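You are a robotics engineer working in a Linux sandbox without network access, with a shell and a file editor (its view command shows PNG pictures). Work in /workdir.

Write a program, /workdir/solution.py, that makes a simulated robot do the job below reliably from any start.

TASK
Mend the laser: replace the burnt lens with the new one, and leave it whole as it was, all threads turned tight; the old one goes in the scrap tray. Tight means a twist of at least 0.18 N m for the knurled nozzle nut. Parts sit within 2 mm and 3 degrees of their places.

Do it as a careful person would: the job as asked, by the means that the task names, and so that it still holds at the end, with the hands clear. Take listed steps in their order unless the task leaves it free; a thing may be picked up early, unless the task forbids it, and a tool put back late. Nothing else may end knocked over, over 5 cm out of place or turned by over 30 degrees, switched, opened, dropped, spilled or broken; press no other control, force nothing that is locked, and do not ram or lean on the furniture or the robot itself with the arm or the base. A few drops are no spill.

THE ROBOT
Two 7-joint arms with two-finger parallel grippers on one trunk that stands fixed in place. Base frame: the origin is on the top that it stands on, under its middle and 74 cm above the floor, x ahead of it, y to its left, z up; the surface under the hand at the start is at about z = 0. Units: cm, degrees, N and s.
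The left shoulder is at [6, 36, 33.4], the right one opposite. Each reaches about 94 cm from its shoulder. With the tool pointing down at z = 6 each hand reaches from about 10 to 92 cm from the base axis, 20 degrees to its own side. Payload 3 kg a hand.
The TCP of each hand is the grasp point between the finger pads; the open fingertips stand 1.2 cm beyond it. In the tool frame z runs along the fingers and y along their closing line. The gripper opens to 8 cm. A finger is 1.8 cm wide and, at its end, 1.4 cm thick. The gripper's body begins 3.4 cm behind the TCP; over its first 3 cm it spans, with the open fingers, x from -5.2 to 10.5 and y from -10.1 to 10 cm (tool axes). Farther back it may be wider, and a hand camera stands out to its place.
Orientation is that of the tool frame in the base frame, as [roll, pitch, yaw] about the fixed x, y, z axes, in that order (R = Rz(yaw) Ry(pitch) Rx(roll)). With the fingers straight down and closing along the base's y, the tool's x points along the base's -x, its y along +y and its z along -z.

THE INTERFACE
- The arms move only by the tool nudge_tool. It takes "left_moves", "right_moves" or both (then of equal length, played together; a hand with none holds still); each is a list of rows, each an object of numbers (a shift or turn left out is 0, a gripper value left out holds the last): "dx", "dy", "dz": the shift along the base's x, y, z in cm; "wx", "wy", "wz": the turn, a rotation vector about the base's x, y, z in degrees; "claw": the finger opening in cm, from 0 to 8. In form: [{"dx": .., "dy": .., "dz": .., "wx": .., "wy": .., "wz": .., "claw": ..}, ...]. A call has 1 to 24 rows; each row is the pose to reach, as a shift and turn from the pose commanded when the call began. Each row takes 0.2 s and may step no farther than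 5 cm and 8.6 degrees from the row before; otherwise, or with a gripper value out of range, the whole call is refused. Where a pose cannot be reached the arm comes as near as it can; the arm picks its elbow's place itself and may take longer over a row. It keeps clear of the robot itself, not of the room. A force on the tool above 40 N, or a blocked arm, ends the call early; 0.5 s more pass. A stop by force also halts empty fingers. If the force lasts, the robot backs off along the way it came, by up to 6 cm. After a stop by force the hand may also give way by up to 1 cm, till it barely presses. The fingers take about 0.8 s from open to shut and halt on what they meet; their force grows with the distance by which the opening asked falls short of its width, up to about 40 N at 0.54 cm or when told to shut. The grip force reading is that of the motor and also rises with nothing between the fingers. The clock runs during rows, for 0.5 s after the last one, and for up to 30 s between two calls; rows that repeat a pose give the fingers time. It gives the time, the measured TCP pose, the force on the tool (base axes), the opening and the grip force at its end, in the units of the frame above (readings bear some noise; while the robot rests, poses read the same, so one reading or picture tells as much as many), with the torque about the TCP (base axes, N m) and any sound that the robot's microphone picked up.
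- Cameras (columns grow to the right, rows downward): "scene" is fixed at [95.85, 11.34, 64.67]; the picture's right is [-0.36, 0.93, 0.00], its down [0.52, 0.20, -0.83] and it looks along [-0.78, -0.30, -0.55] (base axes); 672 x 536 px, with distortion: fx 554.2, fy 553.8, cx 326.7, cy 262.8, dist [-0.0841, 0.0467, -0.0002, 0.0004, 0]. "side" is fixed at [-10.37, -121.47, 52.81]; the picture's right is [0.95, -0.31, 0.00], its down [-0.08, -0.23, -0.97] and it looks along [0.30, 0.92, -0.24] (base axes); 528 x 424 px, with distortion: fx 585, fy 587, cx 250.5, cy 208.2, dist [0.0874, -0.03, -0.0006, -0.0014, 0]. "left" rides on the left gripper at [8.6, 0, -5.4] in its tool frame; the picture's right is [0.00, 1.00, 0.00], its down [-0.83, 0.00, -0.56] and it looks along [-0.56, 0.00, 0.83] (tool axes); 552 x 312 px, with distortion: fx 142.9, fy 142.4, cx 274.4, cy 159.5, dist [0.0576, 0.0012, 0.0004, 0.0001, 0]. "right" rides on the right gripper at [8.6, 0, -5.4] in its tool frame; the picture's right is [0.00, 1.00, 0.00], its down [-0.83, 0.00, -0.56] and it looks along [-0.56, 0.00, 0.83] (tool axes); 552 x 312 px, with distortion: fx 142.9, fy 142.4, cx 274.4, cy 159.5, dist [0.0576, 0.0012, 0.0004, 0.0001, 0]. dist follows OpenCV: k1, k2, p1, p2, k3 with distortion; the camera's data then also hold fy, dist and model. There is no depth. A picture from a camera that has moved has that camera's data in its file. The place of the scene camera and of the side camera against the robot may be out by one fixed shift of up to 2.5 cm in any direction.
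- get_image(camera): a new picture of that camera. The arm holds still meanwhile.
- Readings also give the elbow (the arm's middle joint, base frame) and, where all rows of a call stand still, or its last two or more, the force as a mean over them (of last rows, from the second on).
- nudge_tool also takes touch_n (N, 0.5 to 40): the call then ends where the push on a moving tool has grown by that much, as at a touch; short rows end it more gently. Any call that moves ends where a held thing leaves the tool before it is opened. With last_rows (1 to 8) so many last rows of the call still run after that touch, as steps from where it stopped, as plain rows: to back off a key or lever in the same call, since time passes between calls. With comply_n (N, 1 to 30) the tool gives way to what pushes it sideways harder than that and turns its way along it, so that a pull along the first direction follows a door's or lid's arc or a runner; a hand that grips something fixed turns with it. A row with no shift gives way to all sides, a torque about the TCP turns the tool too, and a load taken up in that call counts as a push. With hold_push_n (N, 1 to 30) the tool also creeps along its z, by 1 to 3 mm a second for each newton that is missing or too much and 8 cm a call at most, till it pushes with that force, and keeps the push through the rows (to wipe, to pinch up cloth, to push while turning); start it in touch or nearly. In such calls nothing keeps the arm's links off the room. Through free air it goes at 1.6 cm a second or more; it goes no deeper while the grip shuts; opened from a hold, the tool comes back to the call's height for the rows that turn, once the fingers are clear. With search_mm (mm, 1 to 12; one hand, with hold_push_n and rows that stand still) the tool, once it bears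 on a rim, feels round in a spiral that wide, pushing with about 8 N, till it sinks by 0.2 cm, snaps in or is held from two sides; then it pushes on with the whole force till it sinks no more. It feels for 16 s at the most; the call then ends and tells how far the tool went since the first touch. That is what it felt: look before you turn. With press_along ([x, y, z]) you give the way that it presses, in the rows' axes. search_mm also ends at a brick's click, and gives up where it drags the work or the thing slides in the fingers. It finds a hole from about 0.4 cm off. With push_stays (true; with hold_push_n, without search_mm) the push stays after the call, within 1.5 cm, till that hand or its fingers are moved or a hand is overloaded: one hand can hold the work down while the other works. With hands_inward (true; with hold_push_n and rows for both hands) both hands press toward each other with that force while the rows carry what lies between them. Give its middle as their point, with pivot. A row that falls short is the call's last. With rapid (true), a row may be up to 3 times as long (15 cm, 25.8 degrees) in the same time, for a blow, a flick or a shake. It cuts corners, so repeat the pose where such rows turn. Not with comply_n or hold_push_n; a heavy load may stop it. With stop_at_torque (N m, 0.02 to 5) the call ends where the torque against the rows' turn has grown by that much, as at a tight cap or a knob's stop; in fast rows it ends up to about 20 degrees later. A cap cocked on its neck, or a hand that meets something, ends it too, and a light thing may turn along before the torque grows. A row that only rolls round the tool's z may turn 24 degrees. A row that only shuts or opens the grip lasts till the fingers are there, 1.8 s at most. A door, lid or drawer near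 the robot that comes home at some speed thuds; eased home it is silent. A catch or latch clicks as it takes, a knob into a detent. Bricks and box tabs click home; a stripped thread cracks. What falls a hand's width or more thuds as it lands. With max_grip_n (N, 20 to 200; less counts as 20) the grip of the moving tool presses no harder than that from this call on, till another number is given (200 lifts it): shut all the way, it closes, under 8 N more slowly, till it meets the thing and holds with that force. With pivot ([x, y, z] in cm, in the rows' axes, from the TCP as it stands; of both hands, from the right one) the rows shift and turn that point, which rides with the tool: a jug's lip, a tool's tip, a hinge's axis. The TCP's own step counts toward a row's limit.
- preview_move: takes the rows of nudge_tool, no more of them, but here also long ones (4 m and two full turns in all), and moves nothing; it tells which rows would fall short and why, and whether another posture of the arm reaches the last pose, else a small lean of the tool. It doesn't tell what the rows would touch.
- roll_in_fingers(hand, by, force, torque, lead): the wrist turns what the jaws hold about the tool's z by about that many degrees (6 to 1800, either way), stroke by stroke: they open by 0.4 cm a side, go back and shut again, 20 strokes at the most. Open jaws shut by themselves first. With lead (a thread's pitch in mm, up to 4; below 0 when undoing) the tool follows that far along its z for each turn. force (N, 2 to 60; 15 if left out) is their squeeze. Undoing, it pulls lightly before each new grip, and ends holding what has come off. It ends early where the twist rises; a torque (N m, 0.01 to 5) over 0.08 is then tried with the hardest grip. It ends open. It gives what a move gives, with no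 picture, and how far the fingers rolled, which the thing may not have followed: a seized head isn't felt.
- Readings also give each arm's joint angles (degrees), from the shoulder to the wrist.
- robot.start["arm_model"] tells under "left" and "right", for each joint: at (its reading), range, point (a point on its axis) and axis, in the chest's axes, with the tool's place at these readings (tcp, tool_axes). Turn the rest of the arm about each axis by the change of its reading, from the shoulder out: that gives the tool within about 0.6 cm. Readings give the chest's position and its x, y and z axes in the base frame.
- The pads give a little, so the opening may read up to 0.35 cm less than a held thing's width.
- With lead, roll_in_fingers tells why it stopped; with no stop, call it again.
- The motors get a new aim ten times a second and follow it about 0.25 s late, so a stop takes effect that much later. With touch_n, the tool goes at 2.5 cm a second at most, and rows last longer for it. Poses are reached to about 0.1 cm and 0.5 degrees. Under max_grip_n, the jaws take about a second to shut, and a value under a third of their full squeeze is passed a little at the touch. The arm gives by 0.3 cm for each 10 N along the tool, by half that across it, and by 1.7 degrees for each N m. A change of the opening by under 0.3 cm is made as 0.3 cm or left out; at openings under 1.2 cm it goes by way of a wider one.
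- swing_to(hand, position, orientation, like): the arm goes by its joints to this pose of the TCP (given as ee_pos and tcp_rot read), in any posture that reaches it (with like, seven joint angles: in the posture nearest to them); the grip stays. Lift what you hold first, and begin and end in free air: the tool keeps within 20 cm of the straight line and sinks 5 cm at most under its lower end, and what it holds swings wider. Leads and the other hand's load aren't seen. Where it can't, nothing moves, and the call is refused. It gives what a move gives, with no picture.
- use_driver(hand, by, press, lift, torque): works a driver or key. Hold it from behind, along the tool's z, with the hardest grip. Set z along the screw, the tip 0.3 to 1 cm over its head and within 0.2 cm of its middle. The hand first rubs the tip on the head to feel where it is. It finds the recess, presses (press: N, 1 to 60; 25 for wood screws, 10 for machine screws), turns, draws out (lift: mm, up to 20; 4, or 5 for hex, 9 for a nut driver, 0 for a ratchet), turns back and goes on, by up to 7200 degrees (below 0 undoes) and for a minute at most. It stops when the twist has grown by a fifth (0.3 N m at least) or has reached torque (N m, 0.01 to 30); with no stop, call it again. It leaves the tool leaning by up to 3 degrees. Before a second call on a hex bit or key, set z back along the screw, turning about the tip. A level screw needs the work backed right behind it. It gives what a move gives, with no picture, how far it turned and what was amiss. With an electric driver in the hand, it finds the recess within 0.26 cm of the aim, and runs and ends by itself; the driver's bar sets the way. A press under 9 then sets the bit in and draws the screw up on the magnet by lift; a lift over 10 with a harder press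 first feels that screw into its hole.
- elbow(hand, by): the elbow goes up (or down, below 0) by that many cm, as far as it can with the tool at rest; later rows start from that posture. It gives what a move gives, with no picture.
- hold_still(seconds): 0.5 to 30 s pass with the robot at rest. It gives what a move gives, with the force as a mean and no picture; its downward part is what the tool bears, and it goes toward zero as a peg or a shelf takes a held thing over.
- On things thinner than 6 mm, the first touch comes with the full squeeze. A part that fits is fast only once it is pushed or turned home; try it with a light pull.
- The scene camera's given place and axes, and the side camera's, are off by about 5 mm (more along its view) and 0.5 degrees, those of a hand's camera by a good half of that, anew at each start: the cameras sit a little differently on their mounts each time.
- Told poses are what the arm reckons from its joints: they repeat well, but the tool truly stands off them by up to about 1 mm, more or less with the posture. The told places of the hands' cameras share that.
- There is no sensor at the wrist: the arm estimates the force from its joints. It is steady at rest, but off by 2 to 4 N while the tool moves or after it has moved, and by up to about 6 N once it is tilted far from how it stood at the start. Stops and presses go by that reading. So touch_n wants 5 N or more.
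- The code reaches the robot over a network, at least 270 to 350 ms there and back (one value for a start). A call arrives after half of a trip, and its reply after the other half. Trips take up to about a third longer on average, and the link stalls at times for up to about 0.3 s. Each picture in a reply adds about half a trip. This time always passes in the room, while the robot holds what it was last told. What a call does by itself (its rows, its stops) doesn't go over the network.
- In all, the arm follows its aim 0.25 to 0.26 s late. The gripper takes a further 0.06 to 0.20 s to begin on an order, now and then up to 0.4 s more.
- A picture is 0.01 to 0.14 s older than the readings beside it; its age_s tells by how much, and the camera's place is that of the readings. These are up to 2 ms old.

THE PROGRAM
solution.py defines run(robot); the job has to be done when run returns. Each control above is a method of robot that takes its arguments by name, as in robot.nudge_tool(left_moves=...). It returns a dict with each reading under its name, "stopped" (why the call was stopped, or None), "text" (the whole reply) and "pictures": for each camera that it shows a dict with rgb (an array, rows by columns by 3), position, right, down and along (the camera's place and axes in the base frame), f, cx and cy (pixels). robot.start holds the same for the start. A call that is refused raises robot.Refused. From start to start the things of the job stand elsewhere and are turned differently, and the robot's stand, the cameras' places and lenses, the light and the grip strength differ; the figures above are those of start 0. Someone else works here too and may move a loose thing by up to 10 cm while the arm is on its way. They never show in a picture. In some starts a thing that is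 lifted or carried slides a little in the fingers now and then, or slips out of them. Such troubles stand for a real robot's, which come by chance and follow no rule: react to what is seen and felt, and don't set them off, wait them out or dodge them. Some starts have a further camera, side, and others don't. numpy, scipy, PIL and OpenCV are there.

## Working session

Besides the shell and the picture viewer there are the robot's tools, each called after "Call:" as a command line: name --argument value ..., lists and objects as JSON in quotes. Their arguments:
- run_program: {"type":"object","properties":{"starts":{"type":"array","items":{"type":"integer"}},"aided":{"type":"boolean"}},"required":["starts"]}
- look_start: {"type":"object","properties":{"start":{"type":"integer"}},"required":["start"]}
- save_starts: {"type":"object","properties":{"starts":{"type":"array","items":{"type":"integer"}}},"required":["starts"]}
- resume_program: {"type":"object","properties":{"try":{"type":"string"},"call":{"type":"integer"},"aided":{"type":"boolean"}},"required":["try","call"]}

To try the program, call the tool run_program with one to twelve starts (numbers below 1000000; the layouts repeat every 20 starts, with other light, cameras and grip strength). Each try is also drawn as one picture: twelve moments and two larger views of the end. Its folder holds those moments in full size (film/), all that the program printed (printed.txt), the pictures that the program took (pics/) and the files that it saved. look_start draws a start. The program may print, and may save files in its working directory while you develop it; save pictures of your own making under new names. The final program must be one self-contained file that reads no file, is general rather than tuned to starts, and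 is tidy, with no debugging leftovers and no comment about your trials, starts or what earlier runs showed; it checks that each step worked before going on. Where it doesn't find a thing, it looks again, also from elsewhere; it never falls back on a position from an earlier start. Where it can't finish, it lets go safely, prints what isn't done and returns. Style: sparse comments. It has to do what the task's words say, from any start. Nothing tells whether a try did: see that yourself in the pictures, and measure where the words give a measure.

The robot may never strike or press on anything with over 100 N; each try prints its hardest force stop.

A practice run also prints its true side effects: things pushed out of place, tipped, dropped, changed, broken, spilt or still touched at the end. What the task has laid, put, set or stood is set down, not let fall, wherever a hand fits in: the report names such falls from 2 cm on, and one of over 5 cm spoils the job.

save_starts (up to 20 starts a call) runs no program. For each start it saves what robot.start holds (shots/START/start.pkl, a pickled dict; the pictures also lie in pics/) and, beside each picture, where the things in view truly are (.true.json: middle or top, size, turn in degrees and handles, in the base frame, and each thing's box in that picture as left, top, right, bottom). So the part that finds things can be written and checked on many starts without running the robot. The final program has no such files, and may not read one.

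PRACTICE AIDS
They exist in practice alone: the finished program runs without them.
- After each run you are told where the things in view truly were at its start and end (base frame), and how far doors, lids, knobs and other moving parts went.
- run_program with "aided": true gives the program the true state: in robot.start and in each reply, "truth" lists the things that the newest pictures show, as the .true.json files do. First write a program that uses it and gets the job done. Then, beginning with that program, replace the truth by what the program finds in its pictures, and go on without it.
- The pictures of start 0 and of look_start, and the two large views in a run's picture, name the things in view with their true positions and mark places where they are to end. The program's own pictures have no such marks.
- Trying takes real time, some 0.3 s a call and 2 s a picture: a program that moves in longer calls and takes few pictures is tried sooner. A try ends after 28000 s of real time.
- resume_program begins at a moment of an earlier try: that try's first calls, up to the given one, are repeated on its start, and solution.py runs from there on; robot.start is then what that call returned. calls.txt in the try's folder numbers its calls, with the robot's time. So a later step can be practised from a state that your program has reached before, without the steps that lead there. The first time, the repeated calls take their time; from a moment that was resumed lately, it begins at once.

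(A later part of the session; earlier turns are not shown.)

```bash
cd /workdir; cat src/a_head.py src/b_shapes.py src/c_vision.py
```

```text
"""Replace the burnt lens of the laser head: take it apart, swap the lens, rebuild it, tighten it.

Lengths are in cm, angles in degrees; poses are 4x4 matrices in the base frame.
"""
from collections import namedtuple

import cv2
import numpy as np
from scipy import ndimage
from scipy.spatial.transform import Rotation

inv, norm = np.linalg.inv, np.linalg.norm


# ---------------------------------------------------------------- poses

def pose(xyz=(0, 0, 0), turn=(0, 0, 0)):
    T = np.eye(4)
    T[:3, :3] = Rotation.from_rotvec(turn, degrees=True).as_matrix()
    T[:3, 3] = xyz
    return T


def upright(xyz, yaw=0.0):
    return pose(xyz, (0, 0, yaw))


def tool_pose(xyz, yaw, lean=0.0):
    """Fingers down. At yaw 0 they close along y, with the camera on the -x side."""
    return upright(xyz, yaw) @ pose(turn=(0, 180 + lean, 0))


def raised(T, dz):
    return pose((0, 0, dz)) @ T


def apply(T, points):
    return np.asarray(points, float) @ T[:3, :3].T + T[:3, 3]


def turn_between(A, B):
    return Rotation.from_matrix(B[:3, :3] @ A[:3, :3].T).as_rotvec(degrees=True)


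def yaw_of(T):
    return np.degrees(np.arctan2(-T[0, 1], T[1, 1]))


def tilt_of(T):
    return np.degrees(np.arccos(np.clip(T[2, 2], -1, 1)))


def wrap(angle):
    return (angle + 180) % 360 - 180


def grid(xs, ys, zs):
    axes = np.meshgrid(xs, ys, zs, indexing="ij")
    return np.stack(axes, -1).reshape(-1, 3).astype(float)


def circle(r, z, n=16, y=0.0):
    a = np.arange(n) * 2 * np.pi / n
    return np.c_[r * np.cos(a), y + r * np.sin(a), np.full(n, z)]


# ---------------------------------------------------------------- shapes

class Box:
    def __init__(self, lo, hi, edges=True):
        self.lo, self.hi, self.edges = np.minimum(lo, hi), np.maximum(lo, hi), edges

    def contains(self, P, grow=0.0):
        return np.all((P > self.lo - grow) & (P < self.hi + grow), axis=-1)

    def outline(self, eye):
        """Points and tangents along the top face's rim."""
        for k in (0, 1) if self.edges else ():
            along = np.arange(self.lo[k] + 0.4, self.hi[k] - 0.3, 0.3)
            for side in (self.lo, self.hi):
                P = np.tile([side[0], side[1], self.hi[2]], (len(along), 1)).astype(float)
                P[:, k] = along
                yield P, np.tile(np.eye(3)[k], (len(along), 1))


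class Round:
    """An upright cylinder or cone, with an optional bore."""

    def __init__(self, z0, z1, r0, r1=None, y=0.0, bore=0.0, edges="top bottom sides"):
        self.z0, self.z1, self.r0, self.r1 = z0, z1, r0, r0 if r1 is None else r1
        self.y, self.bore, self.edges = y, bore, edges
        self.lo, self.hi = np.array([-r0, y - r0, z0]), np.array([r0, y + r0, z1])

    def contains(self, P, grow=0.0):
        z = P[..., 2]
        r = np.interp(z, (self.z0, self.z1), (self.r0, self.r1))
        inside = np.hypot(P[..., 0], P[..., 1] - self.y) < r + grow
        return inside & (z > self.z0 - grow) & (z < self.z1 + grow)

    def outline(self, eye):
        rims = [(self.bore, self.z1)] if self.bore else []
        rims += [(self.r1, self.z1)] if "top" in self.edges else []
        rims += [(self.r0, self.z0)] if "bottom" in self.edges else []
        for r, z in rims:
            P = circle(r, z, int(14 + 24 * r), self.y)
            yield P, np.c_[self.y - P[:, 1], P[:, 0], np.zeros(len(P))] / r
        slope = (self.r1 - self.r0) / (self.z1 - self.z0)
        cos = (self.r0 + slope * (eye[2] - self.z0)) / np.hypot(eye[0], eye[1] - self.y)
        if "sides" in self.edges and abs(cos) < 0.9:
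            h = np.arange(0.2, self.z1 - self.z0 - 0.1, 0.2)[:, None]
            for a in np.arctan2(eye[1] - self.y, eye[0]) + np.arccos(cos) * np.array([1, -1]):
                out = np.array([np.cos(a), np.sin(a), 0])
                up = slope * out + (0, 0, 1)
                yield self.r0 * out + (0, self.y, self.z0) + h * up, np.tile(up, (len(h), 1))


class Kind:
    """A kind of thing: its solids, its look as (colour, points), and where it is gripped."""

    def __init__(self, solids, look, width=0.0, grip_z=0.0, turns=None):
        self.solids, self.look, self.width, self.grip_z = solids, look, width, grip_z
        self.turns = turns
        self.height = max(s.hi[2] for s in solids)


STUD_Y, PITCH = 5.5, 0.1
LENS_Z, RING_Z, PLATE_Z, NUT_Z = 6.0, 7.3, 9.0, 9.8
STUD_TOP, THREAD_DEPTH, TRAY_FLOOR = 11.2, 0.63, 0.4
SIDES = (-STUD_Y, STUD_Y)

NUT = Kind([Round(0, 0.65, 0.75, edges=""), Round(0.65, 1.54, 1.28)],
           [("grey", circle(0.8, 1.6, 8)), ("dim", circle(0.8, 1.6, 8)),
            ("table", circle(2.6, 0.6))], 2.6, 2.05)
RING = Kind([Round(0, 0.6, 2.05, edges=""), Round(0.6, 1.7, 2.6, bore=1.5)],
            [("blue", circle(2.05, 1.7)), ("table", circle(3.9, 0.6))], 5.2, 2.0)
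CELL = [Round(0, 1.9, 2.6, bore=2.1, edges="top sides")]
LENS = Kind(CELL, [("steel", circle(2.35, 1.9)), ("glass", circle(1.1, 1.4, 8)),
                   ("table", circle(3.9, 0.6))], 5.2, 1.97)
BURNT = Kind(CELL, [("soot", circle(2.35, 1.9)), ("soot", circle(1.1, 1.4, 8)),
                    ("table", circle(3.9, 0.6))], 5.2, 1.97)
PLATE = Kind([Box((-2.7, -6.9, 0), (2.7, 6.9, 0.8)), Round(0.8, 3.1, 1.57, edges="sides"),
              Round(3.1, 6.03, 1.57, 0.63, edges="top sides")],
             [("copper", circle(0.7, 3.5, 8)),
              ("grey", grid((-2.1, 2.1), (-6.3, -4.5, 4.5, 6.3), 0.8)),
              ("table", grid((-3.9, 3.9), (-6, -3, 3, 6), 0.4))], 3.2, 2.9, range(0, 180, 5))
TRAY = Kind([Box((5.1 * s, -6.5, 0), (5.5 * s, 6.5, 2.8)) for s in (-1, 1)]
            + [Box((-5.5, 6.1 * s, 0), (5.5, 6.5 * s, 2.8)) for s in (-1, 1)],
            [("red", grid((-4.6, -2, 2, 4.6), (-5.6, -2, 2, 5.6), 2.6)),
             ("table", np.r_[grid((-6.8, 6.8), (-5, 0, 5), 2), grid((-4, 0, 4), (-7.8, 7.8), 2)])],
            turns=range(0, 180, 6))
BODY = Kind([Box((-6, -10, 0), (6, 10, 0.8)), Box((-4, -7, 0), (4, 7, 6), False),
             Box((-3.2, -8.2, 0), (3.2, 8.2, 4), False), Box((4, -1.9, 0), (11.7, 1.9, 5.2), False),
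             Round(6, 6.6, 3.25, edges="")]
            + [Round(6, STUD_TOP, 0.5, y=y, edges="") for y in SIDES], [])
HEAD = Kind(BODY.solids + [Round(6, 9, 2.6, edges="")],
            [("copper", circle(0.7, 12.5, 8)),
             ("dim", np.vstack([circle(0.8, 11.4, 8, y) for y in SIDES])),
             ("steel", grid((-2.1, 2.1), (-3.6, -2.6, 2.6, 3.6), 9.8)),
             ("steel", grid((-5.3, 5.3), (-9.3, 9.3), 0.8)),
             ("yellow", grid((10.4, 11), (-0.4, 0.4), 3.6))], turns=range(0, 360, 4))


def hand_solids(opening):
    """The gripper in its tool frame."""
    solids = [Box((-3.2, -10.2, -12), (3.2, 10.2, -3.4)), Box((-5.3, -2.2, -9), (0, 2.2, -3.4))]
    for s in (-1, 1):
        y = opening / 2
        solids += [Box((-0.95, s * (y - 0.05), -1.0), (0.95, s * (y + 1.45), 1.2)),
                   Box((-1.05, s * (y + 0.3), -2.0), (1.05, s * (y + 2.2), -0.4)),
                   Box((-1.1, s * (y + 0.3), -3.4), (1.1, s * (y + 2.7), -1.6))]
    return solids


CAMERA_MOUNT = [Box((6.8, -1.8, -9), (11, 1.8, -4.5)), Box((3, -1, -12), (9, 1, -7))]


# ---------------------------------------------------------------- seeing

def ramp(v, zero, one):
    return np.clip((v - zero) / (one - zero), 0, 1)


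def camera_pose(picture):
    T = np.eye(4)
    T[:3] = np.array([picture[k] for k in ("right", "down", "along", "position")]).T
    return T


class Camera:
    """A hand camera: its told place on the tool, the error of that, and the table's colour in it."""

    def __init__(self, mount):
        self.mount = mount
        self.error = np.zeros(6)
        self.table = None


class View:
    def __init__(self, picture, camera, opening):
        self.camera, self.opening = camera, opening
        self.told = camera_pose(picture)
        self.tool = self.told @ inv(camera.mount)
        self.focal = np.array([picture["f"], picture.get("fy", picture["f"])])
        self.centre = np.array([picture["cx"], picture["cy"]])
        self.dist = picture.get("dist", np.zeros(5))
        self.rgb = cv2.GaussianBlur(picture["rgb"].astype(np.float32), (0, 0), 0.7)
        self.size = np.array(self.rgb.shape[1::-1])
        self.open = self._unhidden()
        self.colours = self._colours()

    def frame(self):
        return self.told @ pose(self.camera.error[:3], self.camera.error[3:])

    def project(self, points):
        c = apply(inv(self.frame()), points)
        x, y = np.moveaxis(c[..., :2] / np.maximum(c[..., 2:], 1e-3), -1, 0).clip(-4, 4)
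        k1, k2, p1, p2, k3 = self.dist
        r2 = x * x + y * y
        g = 1 + r2 * (k1 + r2 * (k2 + r2 * k3))
        u = x * g + 2 * p1 * x * y + p2 * (r2 + 2 * x * x)
        v = y * g + 2 * p2 * x * y + p1 * (r2 + 2 * y * y)
        return np.where(c[..., 2:] > 0.5, np.stack([u, v], -1) * self.focal + self.centre, -99)

    def sample(self, image, points):
        """The image's values at these points, and which of them are in sight."""
        uv = np.rint(self.project(points)).astype(int)
        u, v = np.moveaxis(np.clip(uv, 0, self.size - 1), -1, 0)
        return image[v, u], self.open[v, u]

    def _unhidden(self):
        mask = np.zeros(self.rgb.shape[:2], np.uint8)
        mask[3:int(0.87 * self.size[1]), 3:-3] = 1
        for box in hand_solids(self.opening)[2:]:
            corners = self.project(apply(self.tool, grid(*zip(box.lo, box.hi))))
            cv2.fillConvexPoly(mask, cv2.convexHull(np.rint(corners).astype(np.int32)), 0)
        return cv2.erode(mask, np.ones((5, 5), np.uint8)) > 0

    def _colours(self):
        """Soft colour classes, taken relative to the table top."""
        log = np.log(self.rgb + 6)
        f = np.dstack([log[..., 0] - log[..., 1], log[..., 2] - log[..., 1], log[..., 1]])
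        if self.camera.table is None:
            values, seen = self.sample(f, grid(np.arange(5, 50, 1.5), np.arange(-35, 35, 1.5), 0))
            close = norm(values[seen, None, :2] - values[seen, :2], axis=-1) < 0.08
            self.camera.table = np.median(values[seen][close[close.sum(1).argmax()]], axis=0)
        alike = self.open & (norm((f - self.camera.table)[..., :2], axis=-1) < 0.13)
        table = np.median(f[alike], axis=0) if alike.mean() > 0.05 else self.camera.table
        red, blue, light = np.moveaxis(f - table, -1, 0)
        grey = ramp(red, 0.08, 0.2) * ramp(red, 0.8, 0.6) * ramp(abs(blue + 0.02), 0.28, 0.18)
        return {
            "table": ramp(abs(red), 0.19, 0.11) * ramp(abs(blue), 0.13, 0.07)
            * ramp(light, -1.2, -0.8) * ramp(light, 0.45, 0.3),
            "grey": grey,
            "steel": grey * ramp(light, -0.45, -0.05),
            "dim": ramp(light, 0.1, -0.5),
            "glass": ramp(blue - 0.25 * red, 0.0, 0.07) * ramp(blue, 0.5, 0.35) * ramp(light, -0.5, -0.2),
            "soot": ramp(red, 0.25, 0.4) * ramp(red, 1.1, 0.9) * ramp(blue, 0.05, -0.05)
            * ramp(light, 0.4, 0.1),
            "blue": ramp(blue, 0.25, 0.45),
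            "red": ramp(red, 0.9, 1.2) * ramp(blue, -0.3, -0.15),
            "copper": ramp(red, 0.35, 0.5) * ramp(blue, -0.1, -0.22) * ramp(blue, -0.9, -0.7),
            "yellow": ramp(blue, -0.2, -0.5),
        }

    def nearest_edges(self, uv, normal, reach):
        """Offsets along the normals to the most telling edge, and its weight."""
        steps = np.arange(-reach - 1, reach + 1.01, 0.5)
        at = (uv[:, None] + steps[:, None] * normal[:, None]).astype(np.float32)
        profile = cv2.remap(self.rgb, at[..., 0], at[..., 1], cv2.INTER_CUBIC,
                            borderMode=cv2.BORDER_REPLICATE)
        g = norm(profile[:, 2:] - profile[:, :-2], axis=-1)
        peaks = (g[:, 1:-1] >= g[:, :-2]) & (g[:, 1:-1] > g[:, 2:])
        merit = peaks * np.sqrt(g[:, 1:-1]) * np.exp(-(steps[2:-2] / reach) ** 2)
        k, rows = merit.argmax(1), np.arange(len(uv))
        a, b, c = g[rows, k], g[rows, k + 1], g[rows, k + 2]
        offset = steps[k + 2] + 0.25 * (c - a) / np.maximum(2 * b - a - c, 1e-3)
        return offset.clip(-reach, reach), peaks[rows, k] * ramp(b, 3, 20)


def likeness(views, look, centres, yaw=0.0):
    """How well the pictures match a look placed at each centre, from 0 to 1."""
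    scores = []
    for colour, points in look:
        P = centres[:, None] + apply(upright((0, 0, 0), yaw), points)
        total, count = 0.0, 0.0
        for view in views:
            values, seen = view.sample(view.colours[colour], P)
            total, count = total + (values * seen).mean(1), count + seen.mean(1)
        scores.append(total / np.maximum(count, 0.75))
    return np.prod(np.array(scores) + 0.02, axis=0) ** (1 / len(scores))


def search(views, kind, around, radius, avoid=()):
    """The best upright pose of this kind on the table near a point, and its likeness."""
    offsets = np.arange(-radius, radius + 0.01, 0.4)
    centres = grid(around[0] + offsets, around[1] + offsets, 0)
    keep = (centres[:, 0] > -12) & (centres[:, 0] < 75)
    for point, distance in avoid:
        keep &= norm(centres[:, :2] - point[:2], axis=1) > distance
    centres = centres[keep]
    core = [(colour, points[::2]) for colour, points in kind.look[:1 if kind.turns else None]]
    centres = centres[np.argsort(-likeness(views, core, centres))[:1200]]
    turns = kind.turns or [0]
    scores = np.array([likeness(views, kind.look, centres, yaw) for yaw in turns])
    i, j = np.nonzero(scores >= scores.max() - 0.02)
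    best = np.unravel_index(scores.argmax(), scores.shape)
    near = (norm(centres[j] - centres[best[1]], axis=1) < 2) & (abs(i - best[0]) < 4)
    return upright(centres[j[near]].mean(0), np.take(turns, i[near]).mean()), scores.max()


def visible_outline(view, pieces, T, others):
    """Outline points and tangents, in the frame T, of pieces given as (kind, pose in T)."""
    eye = view.frame()[:3, 3]
    points, tangents = [], []
    for kind, place in pieces:
        for solid in kind.solids:
            for P, D in solid.outline(apply(inv(T @ place), eye)):
                points.append(apply(place, P))
                tangents.append(D @ place[:3, :3].T)
    points, tangents = np.vstack(points), np.vstack(tangents)
    P = apply(T, points)
    seen = view.sample(view.open, P)[1]
    rays = (eye - P) / norm(eye - P, axis=1, keepdims=True)
    steps = np.r_[0.15:2:0.15, 2:18:0.4]
    for kind, place in [(k, T @ p) for k, p in pieces] + list(others):
        marched = apply(inv(place), P[:, None] + steps[:, None] * rays[:, None])
        for solid in kind.solids:
            seen &= ~solid.contains(marched, -0.02).any(1)
    return points[seen], tangents[seen]


Fit = namedtuple("Fit", "pose support")
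ON_TABLE = (1, 1, 1e-3, 1e-3, 1e-3, 10)


def fit(views, pieces, start, slack=ON_TABLE, others=(), calibrate=False, reaches=(5, 3, 2, 1.5, 1.5)):
    """Move a model until its outline lies on the pictures' edges.

    slack gives the expected error of start along and about its own axes. With calibrate the
    camera's mounting error is solved for as well.
    """
    camera = views[0].camera
    spread = np.r_[slack, (0.3, 0.3, 0.3, 0.4, 0.4, 0.4) if calibrate else ()]
    x = np.r_[np.zeros(6), camera.error if calibrate else ()]

    def placed(x):
        if calibrate:
            camera.error = x[6:]
        return start @ pose(x[:3], x[3:6])

    for reach in reaches:
        T, matches = placed(x), []
        for view in views:
            P, D = visible_outline(view, pieces, T, others)
            if len(P):
                uv = view.project(apply(T, P))
                normal = (view.project(apply(T, P + 0.02 * D)) - uv)[:, ::-1] * (1, -1)
                normal /= norm(normal, axis=1, keepdims=True) + 1e-9
                offset, weight = view.nearest_edges(uv, normal, reach)
                matches.append((view, P, normal, uv + offset[:, None] * normal, weight))
        if sum(len(m[1]) for m in matches) < 12:
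            return Fit(start, 0.0)
        weight = np.concatenate([m[4] for m in matches])

        def misses(x):
            T = placed(x)
            return np.concatenate([((view.project(apply(T, P)) - edge) * normal).sum(1)
                                   for view, P, normal, edge, _ in matches])

        r = misses(x)
        J = np.array([misses(x + 1e-3 * e) - r for e in np.eye(len(x))]).T / 1e-3
        step = np.zeros(len(x))
        for _ in range(8):
            w = weight / (1 + ((r + J @ step) / (0.3 * reach)) ** 2)
            H = J.T @ (J * w[:, None]) + np.diag(spread ** -2.0)
            step = -np.linalg.solve(H, J.T @ (w * r) + x / spread ** 2)
        x = x + step
    return Fit(placed(x), np.mean((abs(misses(x)) < 0.8) & (weight > 0.1)))


PLATE_PLACE = pose((0, 0, PLATE_Z))
NUT_PLACES = [pose((0, y, NUT_Z)) for y in SIDES]
WHOLE_HEAD = [(HEAD, np.eye(4)), (PLATE, PLATE_PLACE)] + [(NUT, p) for p in NUT_PLACES]
```

```bash
cd /workdir; cat src/d_room.py src/e_arm.py src/z_debug.py
```

```text
# ---------------------------------------------------------------- free space

def surface_points(solids, spacing=1.2):
    points = []
    for s in solids:
        P = grid(*(np.linspace(a, b, int((b - a) / spacing) + 2) for a, b in zip(s.lo, s.hi)))
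        points.append(P[s.contains(P, 0.3) & ~s.contains(P, -0.1)])
    return np.vstack(points)


class Room:
    """Where the table is bare, and how far any point is from the things on it."""

    CELL = 0.5
    CORNER, SHAPE = np.array([-15.0, -65.0, 0.25]), (180, 260, 60)

    def __init__(self):
        self.bare = np.zeros(self.SHAPE[:2], bool)
        self.axes = [c + self.CELL * np.arange(n) for c, n in zip(self.CORNER, self.SHAPE)]
        self.distance = None

    def note(self, view):
        floor = grid(self.axes[0], self.axes[1], 0)
        table, seen = view.sample(view.colours["table"], floor)
        eye = view.frame()[:3, 3]
        steep = norm(floor[:, :2] - eye[:2], axis=1) < 2.2 * eye[2]
        self.bare |= ((table > 0.5) & seen & steep).reshape(self.bare.shape)

    def build(self, things, explained):
        """things are obstacles; whatever else hides the table, explained aside, is taken as a mound."""
        known = np.zeros(self.SHAPE, bool)
        covered = np.zeros(self.SHAPE[:2], bool)
        for (kind, T), solid in [(t, True) for t in things] + [(t, False) for t in explained]:
            near = [np.nonzero(abs(a - c) < 15)[0] for a, c in zip(self.axes, T[:3, 3] + (0, 0, 2))]
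            P = apply(inv(T), grid(*(a[i] for a, i in zip(self.axes, near))))
            inside = np.any([s.contains(P, 0.2) for s in kind.solids], axis=0)
            inside = inside.reshape([len(i) for i in near])
            covered[np.ix_(*near[:2])] |= inside.any(2)
            known[np.ix_(*near)] |= inside & solid
        covered = ndimage.binary_fill_holes(covered)
        level = self.bare | (ndimage.distance_transform_edt(~covered) * self.CELL < 1.6)
        labels = ndimage.label(ndimage.binary_opening(level, iterations=2))[0]
        sizes = np.bincount(labels.ravel())
        unknown = ndimage.binary_opening(labels != sizes[1:].argmax() + 1, iterations=1)
        depth = ndimage.distance_transform_edt(unknown) * self.CELL
        mound = np.minimum(2.5 + 1.8 * depth, 27) * unknown
        blocked = known | (self.axes[2] < mound[..., None])
        self.distance = (ndimage.distance_transform_edt(~blocked) * self.CELL).astype(np.float32)

    def clearance(self, points):
        """The least distance over the last axis of points."""
        index = np.rint((points - self.CORNER) / self.CELL).astype(int)
        i, j, k = np.moveaxis(np.clip(index, 0, np.array(self.SHAPE) - 1), -1, 0)
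        above = np.maximum(points[..., 2] - self.axes[2][-1], 0)
        return (self.distance[i, j, k] + above).min(-1)


# ---------------------------------------------------------------- arms

class Mishap(Exception):
    """A step went wrong in a way that another attempt may mend."""


class GiveUp(Exception):
    pass


class Arm:
    REST = {"left": (56, 28, 54), "right": (36, -56, 48)}
    STROKE_ROWS, STROKE_STEP = 12, 24.0

    def __init__(self, robot, side, readings):
        self.robot, self.side, self.readings = robot, side, readings
        model = robot.start["arm_model"][side]
        self.base = np.array(model["point"][0][:2]) + robot.start["chest position"][:2]
        self.wrist_range = model["range"][6]
        self.wrist_sign = -np.sign(np.dot(model["axis"][6], model["tool_axes"][2]))
        self.camera = Camera(inv(self.tool) @ camera_pose(robot.start["pictures"][side]))
        self.part = self.held = self.stopped = None

    def reading(self, name):
        return self.readings[f"{self.side}_{name}"]

    @property
    def tool(self):
        turn = Rotation.from_euler("xyz", self.reading("tcp_rot"), degrees=True)
        return pose(self.reading("ee_pos"), turn.as_rotvec(degrees=True))

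    @property
    def opening(self):
        return self.reading("grip_width")

    def call(self, name, **arguments):
        reply = getattr(self.robot, name)(**arguments)
        self.readings.update(reply)
        self.stopped = reply["stopped"]
        if self.part and abs(self.opening - self.part.kind.width) > 0.5:
            raise Mishap(f"the {self.part.name} slipped")

    def nudge(self, rows, **options):
        self.call("nudge_tool", **{f"{self.side}_moves": rows}, **options)

    def look(self):
        picture = self.robot.get_image(camera=self.side)["pictures"][self.side]
        return View(picture, self.camera, self.opening)

    def close(self):
        self.nudge([{"claw": 0}], max_grip_n=200)

    def open(self, width):
        self.part = self.held = None
        self.nudge([{"claw": width}])

    def radius(self, points):
        return norm(np.asarray(points)[..., :2] - self.base, axis=-1)

    def bearing(self, point):
        return np.degrees(np.arctan2(point[1] - self.base[1], point[0] - self.base[0]))

    def wrist_turn(self, goal):
        """The turn about the vertical that leads to goal, and the wrist's room to spare there."""
        turn = wrap(yaw_of(goal) - yaw_of(self.tool)) + np.array([0, -360, 360])
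        swing = wrap(self.bearing(goal[:3, 3]) - self.bearing(self.tool[:3, 3]))
        angle = self.reading("joint angles")[6] + self.wrist_sign * (turn - swing)
        spare = np.minimum(angle - self.wrist_range[0], self.wrist_range[1] - angle)
        return turn[spare.argmax()], spare.max()

    def line(self, goal, step, start=None, turn_step=8.0):
        """Poses on the straight way to goal, or on an arc where that passes near the shoulder."""
        start = self.tool if start is None else start
        yaw = wrap(yaw_of(goal) - yaw_of(start))
        if abs(yaw) > 10:
            yaw = self.wrist_turn(goal)[0] - self.wrist_turn(start)[0]
        rest = turn_between(start, upright((0, 0, 0), -yaw) @ goal)
        a, b = start[:3, 3], goal[:3, 3]
        way = np.linspace(a, b, 50)
        radii = np.linspace(self.radius(a), self.radius(b), 50)
        if self.radius(way).min() < min(radii.min() - 0.5, 35):
            angles = np.radians(np.linspace(self.bearing(a), self.bearing(b), 50))
            way[:, :2] = self.base + radii[:, None] * np.c_[np.cos(angles), np.sin(angles)]
        length = 49 * norm(np.diff(way, axis=0), axis=1).max()
        n = int(max(length / step, (abs(yaw) + norm(rest)) / turn_step)) + 1
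        poses = []
        for f in np.arange(1, n + 1) / n:
            T = upright((0, 0, 0), f * yaw) @ pose(turn=f * rest) @ start
            T[:3, 3] = [np.interp(49 * f, range(50), c) for c in way.T]
            poses.append(T)
        return poses

    @staticmethod
    def rows(start, poses):
        rows, last = [], np.zeros(3)
        for T in poses:
            turn = turn_between(start, T)
            other_way = turn * (1 - 360 / max(norm(turn), 1e-6))
            last = min(turn, other_way, key=lambda t: norm(t - last))
            values = np.r_[T[:3, 3] - start[:3, 3], last].tolist()
            rows.append(dict(zip(("dx", "dy", "dz", "wx", "wy", "wz"), values)))
        return rows

    def can_follow(self, waypoints):
        poses = [self.tool]
        for T in waypoints:
            poses += self.line(T, 15, poses[-1], 60)
        reply = self.robot.preview_move(**{f"{self.side}_moves": self.rows(poses[0], poses[1:25])})
        return "fall short" not in reply["text"]

    def slide(self, goal, step=4.0, **options):
        """Go straight toward goal, as far as nothing stops the hand."""
        poses = [self.tool] + self.line(goal, step) + [goal] * (1 + (step > 1))
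        for i in range(0, len(poses) - 1, 20):
            self.nudge(self.rows(poses[i], poses[i + 1:i + 21]), **options)
            if self.stopped:
                return

    def miss(self, goal):
        return norm(goal[:3, 3] - self.tool[:3, 3]) + 0.1 * norm(turn_between(self.tool, goal))

    def move(self, goal, step=4.0, **options):
        for _ in range(2):
            self.slide(goal, step, **options)
            if self.miss(goal) < 0.5:
                return
        raise Mishap(f"the {self.side} hand was held up on its way")

    def settle(self, goal, within=0.04):
        for _ in range(4):
            self.slide(goal, 0.5)
            error = self.tool[:3, 3] - goal[:3, 3]
            if norm(error[:2]) < within and norm(turn_between(self.tool, goal)) < 0.5:
                return

    def lower(self, goal, force=6.0, beyond=0.25):
        """Go down gently until something carries the load; gives the height left above goal."""
        for push in (force, force + 3):
            self.slide(raised(goal, -beyond), 0.15, touch_n=push)
            gap = self.tool[2, 3] - goal[2, 3]
            if gap < 0.12:
                break
        return gap

    def feel_in(self, goal, within_mm):
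        self.nudge([{"dz": 0}] * 3, hold_push_n=8, search_mm=within_mm, press_along=[0, 0, -1])
        return self.tool[2, 3] - goal[2, 3]

    def stroke_rows(self, way, lead=0.0):
        angles = way * self.STROKE_STEP * np.arange(1, self.STROKE_ROWS + 1)
        return [{"wz": a, "dz": lead * a / 360} for a in angles.tolist()]

    def wind_up(self, way):
        """Roll the wrist to where a whole stroke (way 1: anticlockwise from above) can begin."""
        half = self.STROKE_ROWS * self.STROKE_STEP / 2
        centred = self.wrist_sign * (np.mean(self.wrist_range) - self.reading("joint angles")[6])
        self.roll(centred - way * half)

    def roll(self, angle):
        n = int(abs(angle) / self.STROKE_STEP) + 1
        self.nudge([{"wz": float(angle * (i + 1) / n)} for i in range(n)])

    def stroke(self, way, **options):
        """Turn a gripped nut along its thread; gives the angle turned."""
        before = yaw_of(self.tool)
        self.nudge(self.stroke_rows(way, PITCH), **options)
        return (way * (yaw_of(self.tool) - before) + 30) % 360 - 30

    def regrip(self, way, angle):
        """Let go of the nut, roll back by angle and take it again."""
        n = int(abs(angle) / self.STROKE_STEP + 0.999) or 1
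        back = [{"wz": float(-way * angle * (i + 1) / n)} for i in range(n)]
        self.nudge([{"claw": NUT.width + 0.65}] + back + [{**back[-1], "claw": 0}])

    def pulls_free(self, distance):
        start = self.tool
        self.slide(raised(start, distance), 0.15, touch_n=7)
        return self.tool[2, 3] - start[2, 3] > 0.75 * distance




# ======== development wrapper
import pickle, time, traceback, sys
np.set_printoptions(precision=2, suppress=True, linewidth=200)
LOG = open('log.txt', 'w'); CALLS = open('calls.pkl', 'wb'); STATE = {'n': 0, 'truth': None, 'clock': 0, 'k': 0}
def log(*a):
    print(f"[{STATE['clock']:.0f}|{STATE['k']}]", *a, file=LOG, flush=True)
def where():
    f = sys._getframe(2); out = []
    while f and len(out) < 3:
        if f.f_code.co_name not in ('nudge', 'slide', 'call', '_call', 'g', '<lambda>'): out.append(f.f_code.co_name)
        f = f.f_back
    return '<'.join(out)
_c0 = Arm.call
def _call(self, name, **kw):
    w = where(); before = (self.tool, self.reading('joint angles'))
    try: _c0(self, name, **kw)
    finally:
        pickle.dump((self.side, name, kw, before, self.tool, self.reading('joint angles'), self.reading('elbow'), self.stopped), CALLS); CALLS.flush()
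        STATE['k'] += 1
        r = self.readings; STATE['clock'] = r['clock']; T = self.tool
        extra = [l for l in r['text'].split('\n') if not l.startswith(('left_', 'right_', 'left j', 'right j', 'chest', 'clock', 'stopped', 'head pan', 'stops so far'))]
        log('  ', self.side[0], w, T[:3, 3], 'yaw %.1f tilt %.1f' % (wrap(yaw_of(T)), 180 - tilt_of(T)), 'F', self.reading('contact_force'), 'Tz', self.reading('wrist_torque')[2], 'w', self.opening, 'g', self.reading('gripper_force'), 'q1,3,7', *[round(self.reading('joint angles')[i]) for i in (0, 2, 6)], 'el', np.round(self.reading('elbow')).astype(int), (self.stopped or '').split('; the commanded')[0][:110], extra or '')
Arm.call = _call
_cf = Arm.can_follow
def can_follow(self, w):
    ok = _cf(self, w); STATE['k'] += 1
    log('   preview', self.side[0], w[-1][:3, 3], 'yaw %.0f tilt %.0f' % (wrap(yaw_of(w[-1])), 180 - tilt_of(w[-1])), ok); return ok
Arm.can_follow = can_follow
def look(self):
    reply = self.robot.get_image(camera=self.side); STATE['k'] += 1
    p = reply['pictures'][self.side]; STATE['n'] += 1; STATE['truth'] = reply.get('truth')
    pickle.dump(dict(picture=p, tool=self.tool, mount=self.camera.mount, opening=self.opening, error=self.camera.error, table=self.camera.table, held=self.held, truth=reply.get('truth'), part=self.part and self.part.name, where=where(), head=STATE['job'].head), open(f"v{STATE['n']:03d}.pkl", 'wb'))
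    T = camera_pose(p) @ inv(self.camera.mount)
    log('look', STATE['n'], where(), 'lag', T[:3, 3] - self.tool[:3, 3], *[f'true held {apply(inv(T), c)} tilt {ti}' for c, _, ti in (tru(self.part.name) if self.part else []) if norm(apply(inv(T), c)) < 4])
    return View(p, self.camera, self.opening)
Arm.look = look
def tru(name):
    key = {'nozzle nut': 'knurled nozzle nut', 'new lens': 'lens'}.get(name, name)
    return [(t['centre'], t['yaw'], t['tilt']) for t in (STATE['truth'] or []) if t['name'] == key and 'centre' in t] or ''
_fit = fit
def fit(views, pieces, start, *a, **k):
    f = _fit(views, pieces, start, *a, **k); d = inv(start) @ f.pose
    log('   fit', where(), 'at', (f.pose @ pieces[0][1])[:3, 3], 'd', d[:3, 3], turn_between(np.eye(4), d), 'support %.2f' % f.support, *(['cam', views[0].camera.error] if k.get('calibrate') else []))
    return f
_search = search
def search(*a, **k):
    T, s = _search(*a, **k); log('   search', T[:3, 3], 'yaw %.0f score %.2f' % (yaw_of(T), s)); return T, s
def spy(name):
    f = getattr(Job, name)
    def g(self, *a, **k):
        part = next((x for x in a if isinstance(x, Part)), None); nm = part.name if part else ''
        if name in ('transfer', 'recover', 'hunt'): log('==', name, nm)
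        r = f(self, *a, **k)
        if name in ('measure_grip', 'sight', 'is_seated'):
            log('->', name, nm, r, *(['held', self.arm.held[:3, 3], 'tilt %.1f' % (180 - tilt_of(self.arm.held))] if name == 'measure_grip' else []), tru(nm))
        return r
    setattr(Job, name, g)
for n_ in ('transfer', 'recover', 'hunt', 'measure_grip', 'sight', 'is_seated'): spy(n_)
_init = Job.__init__
def init(self, robot): _init(self, robot); STATE['job'] = self
Job.__init__ = init
_print = print
def print(*a, **k):
    if 'file' not in k: log('!!', *a)
    _print(*a, **k)
```

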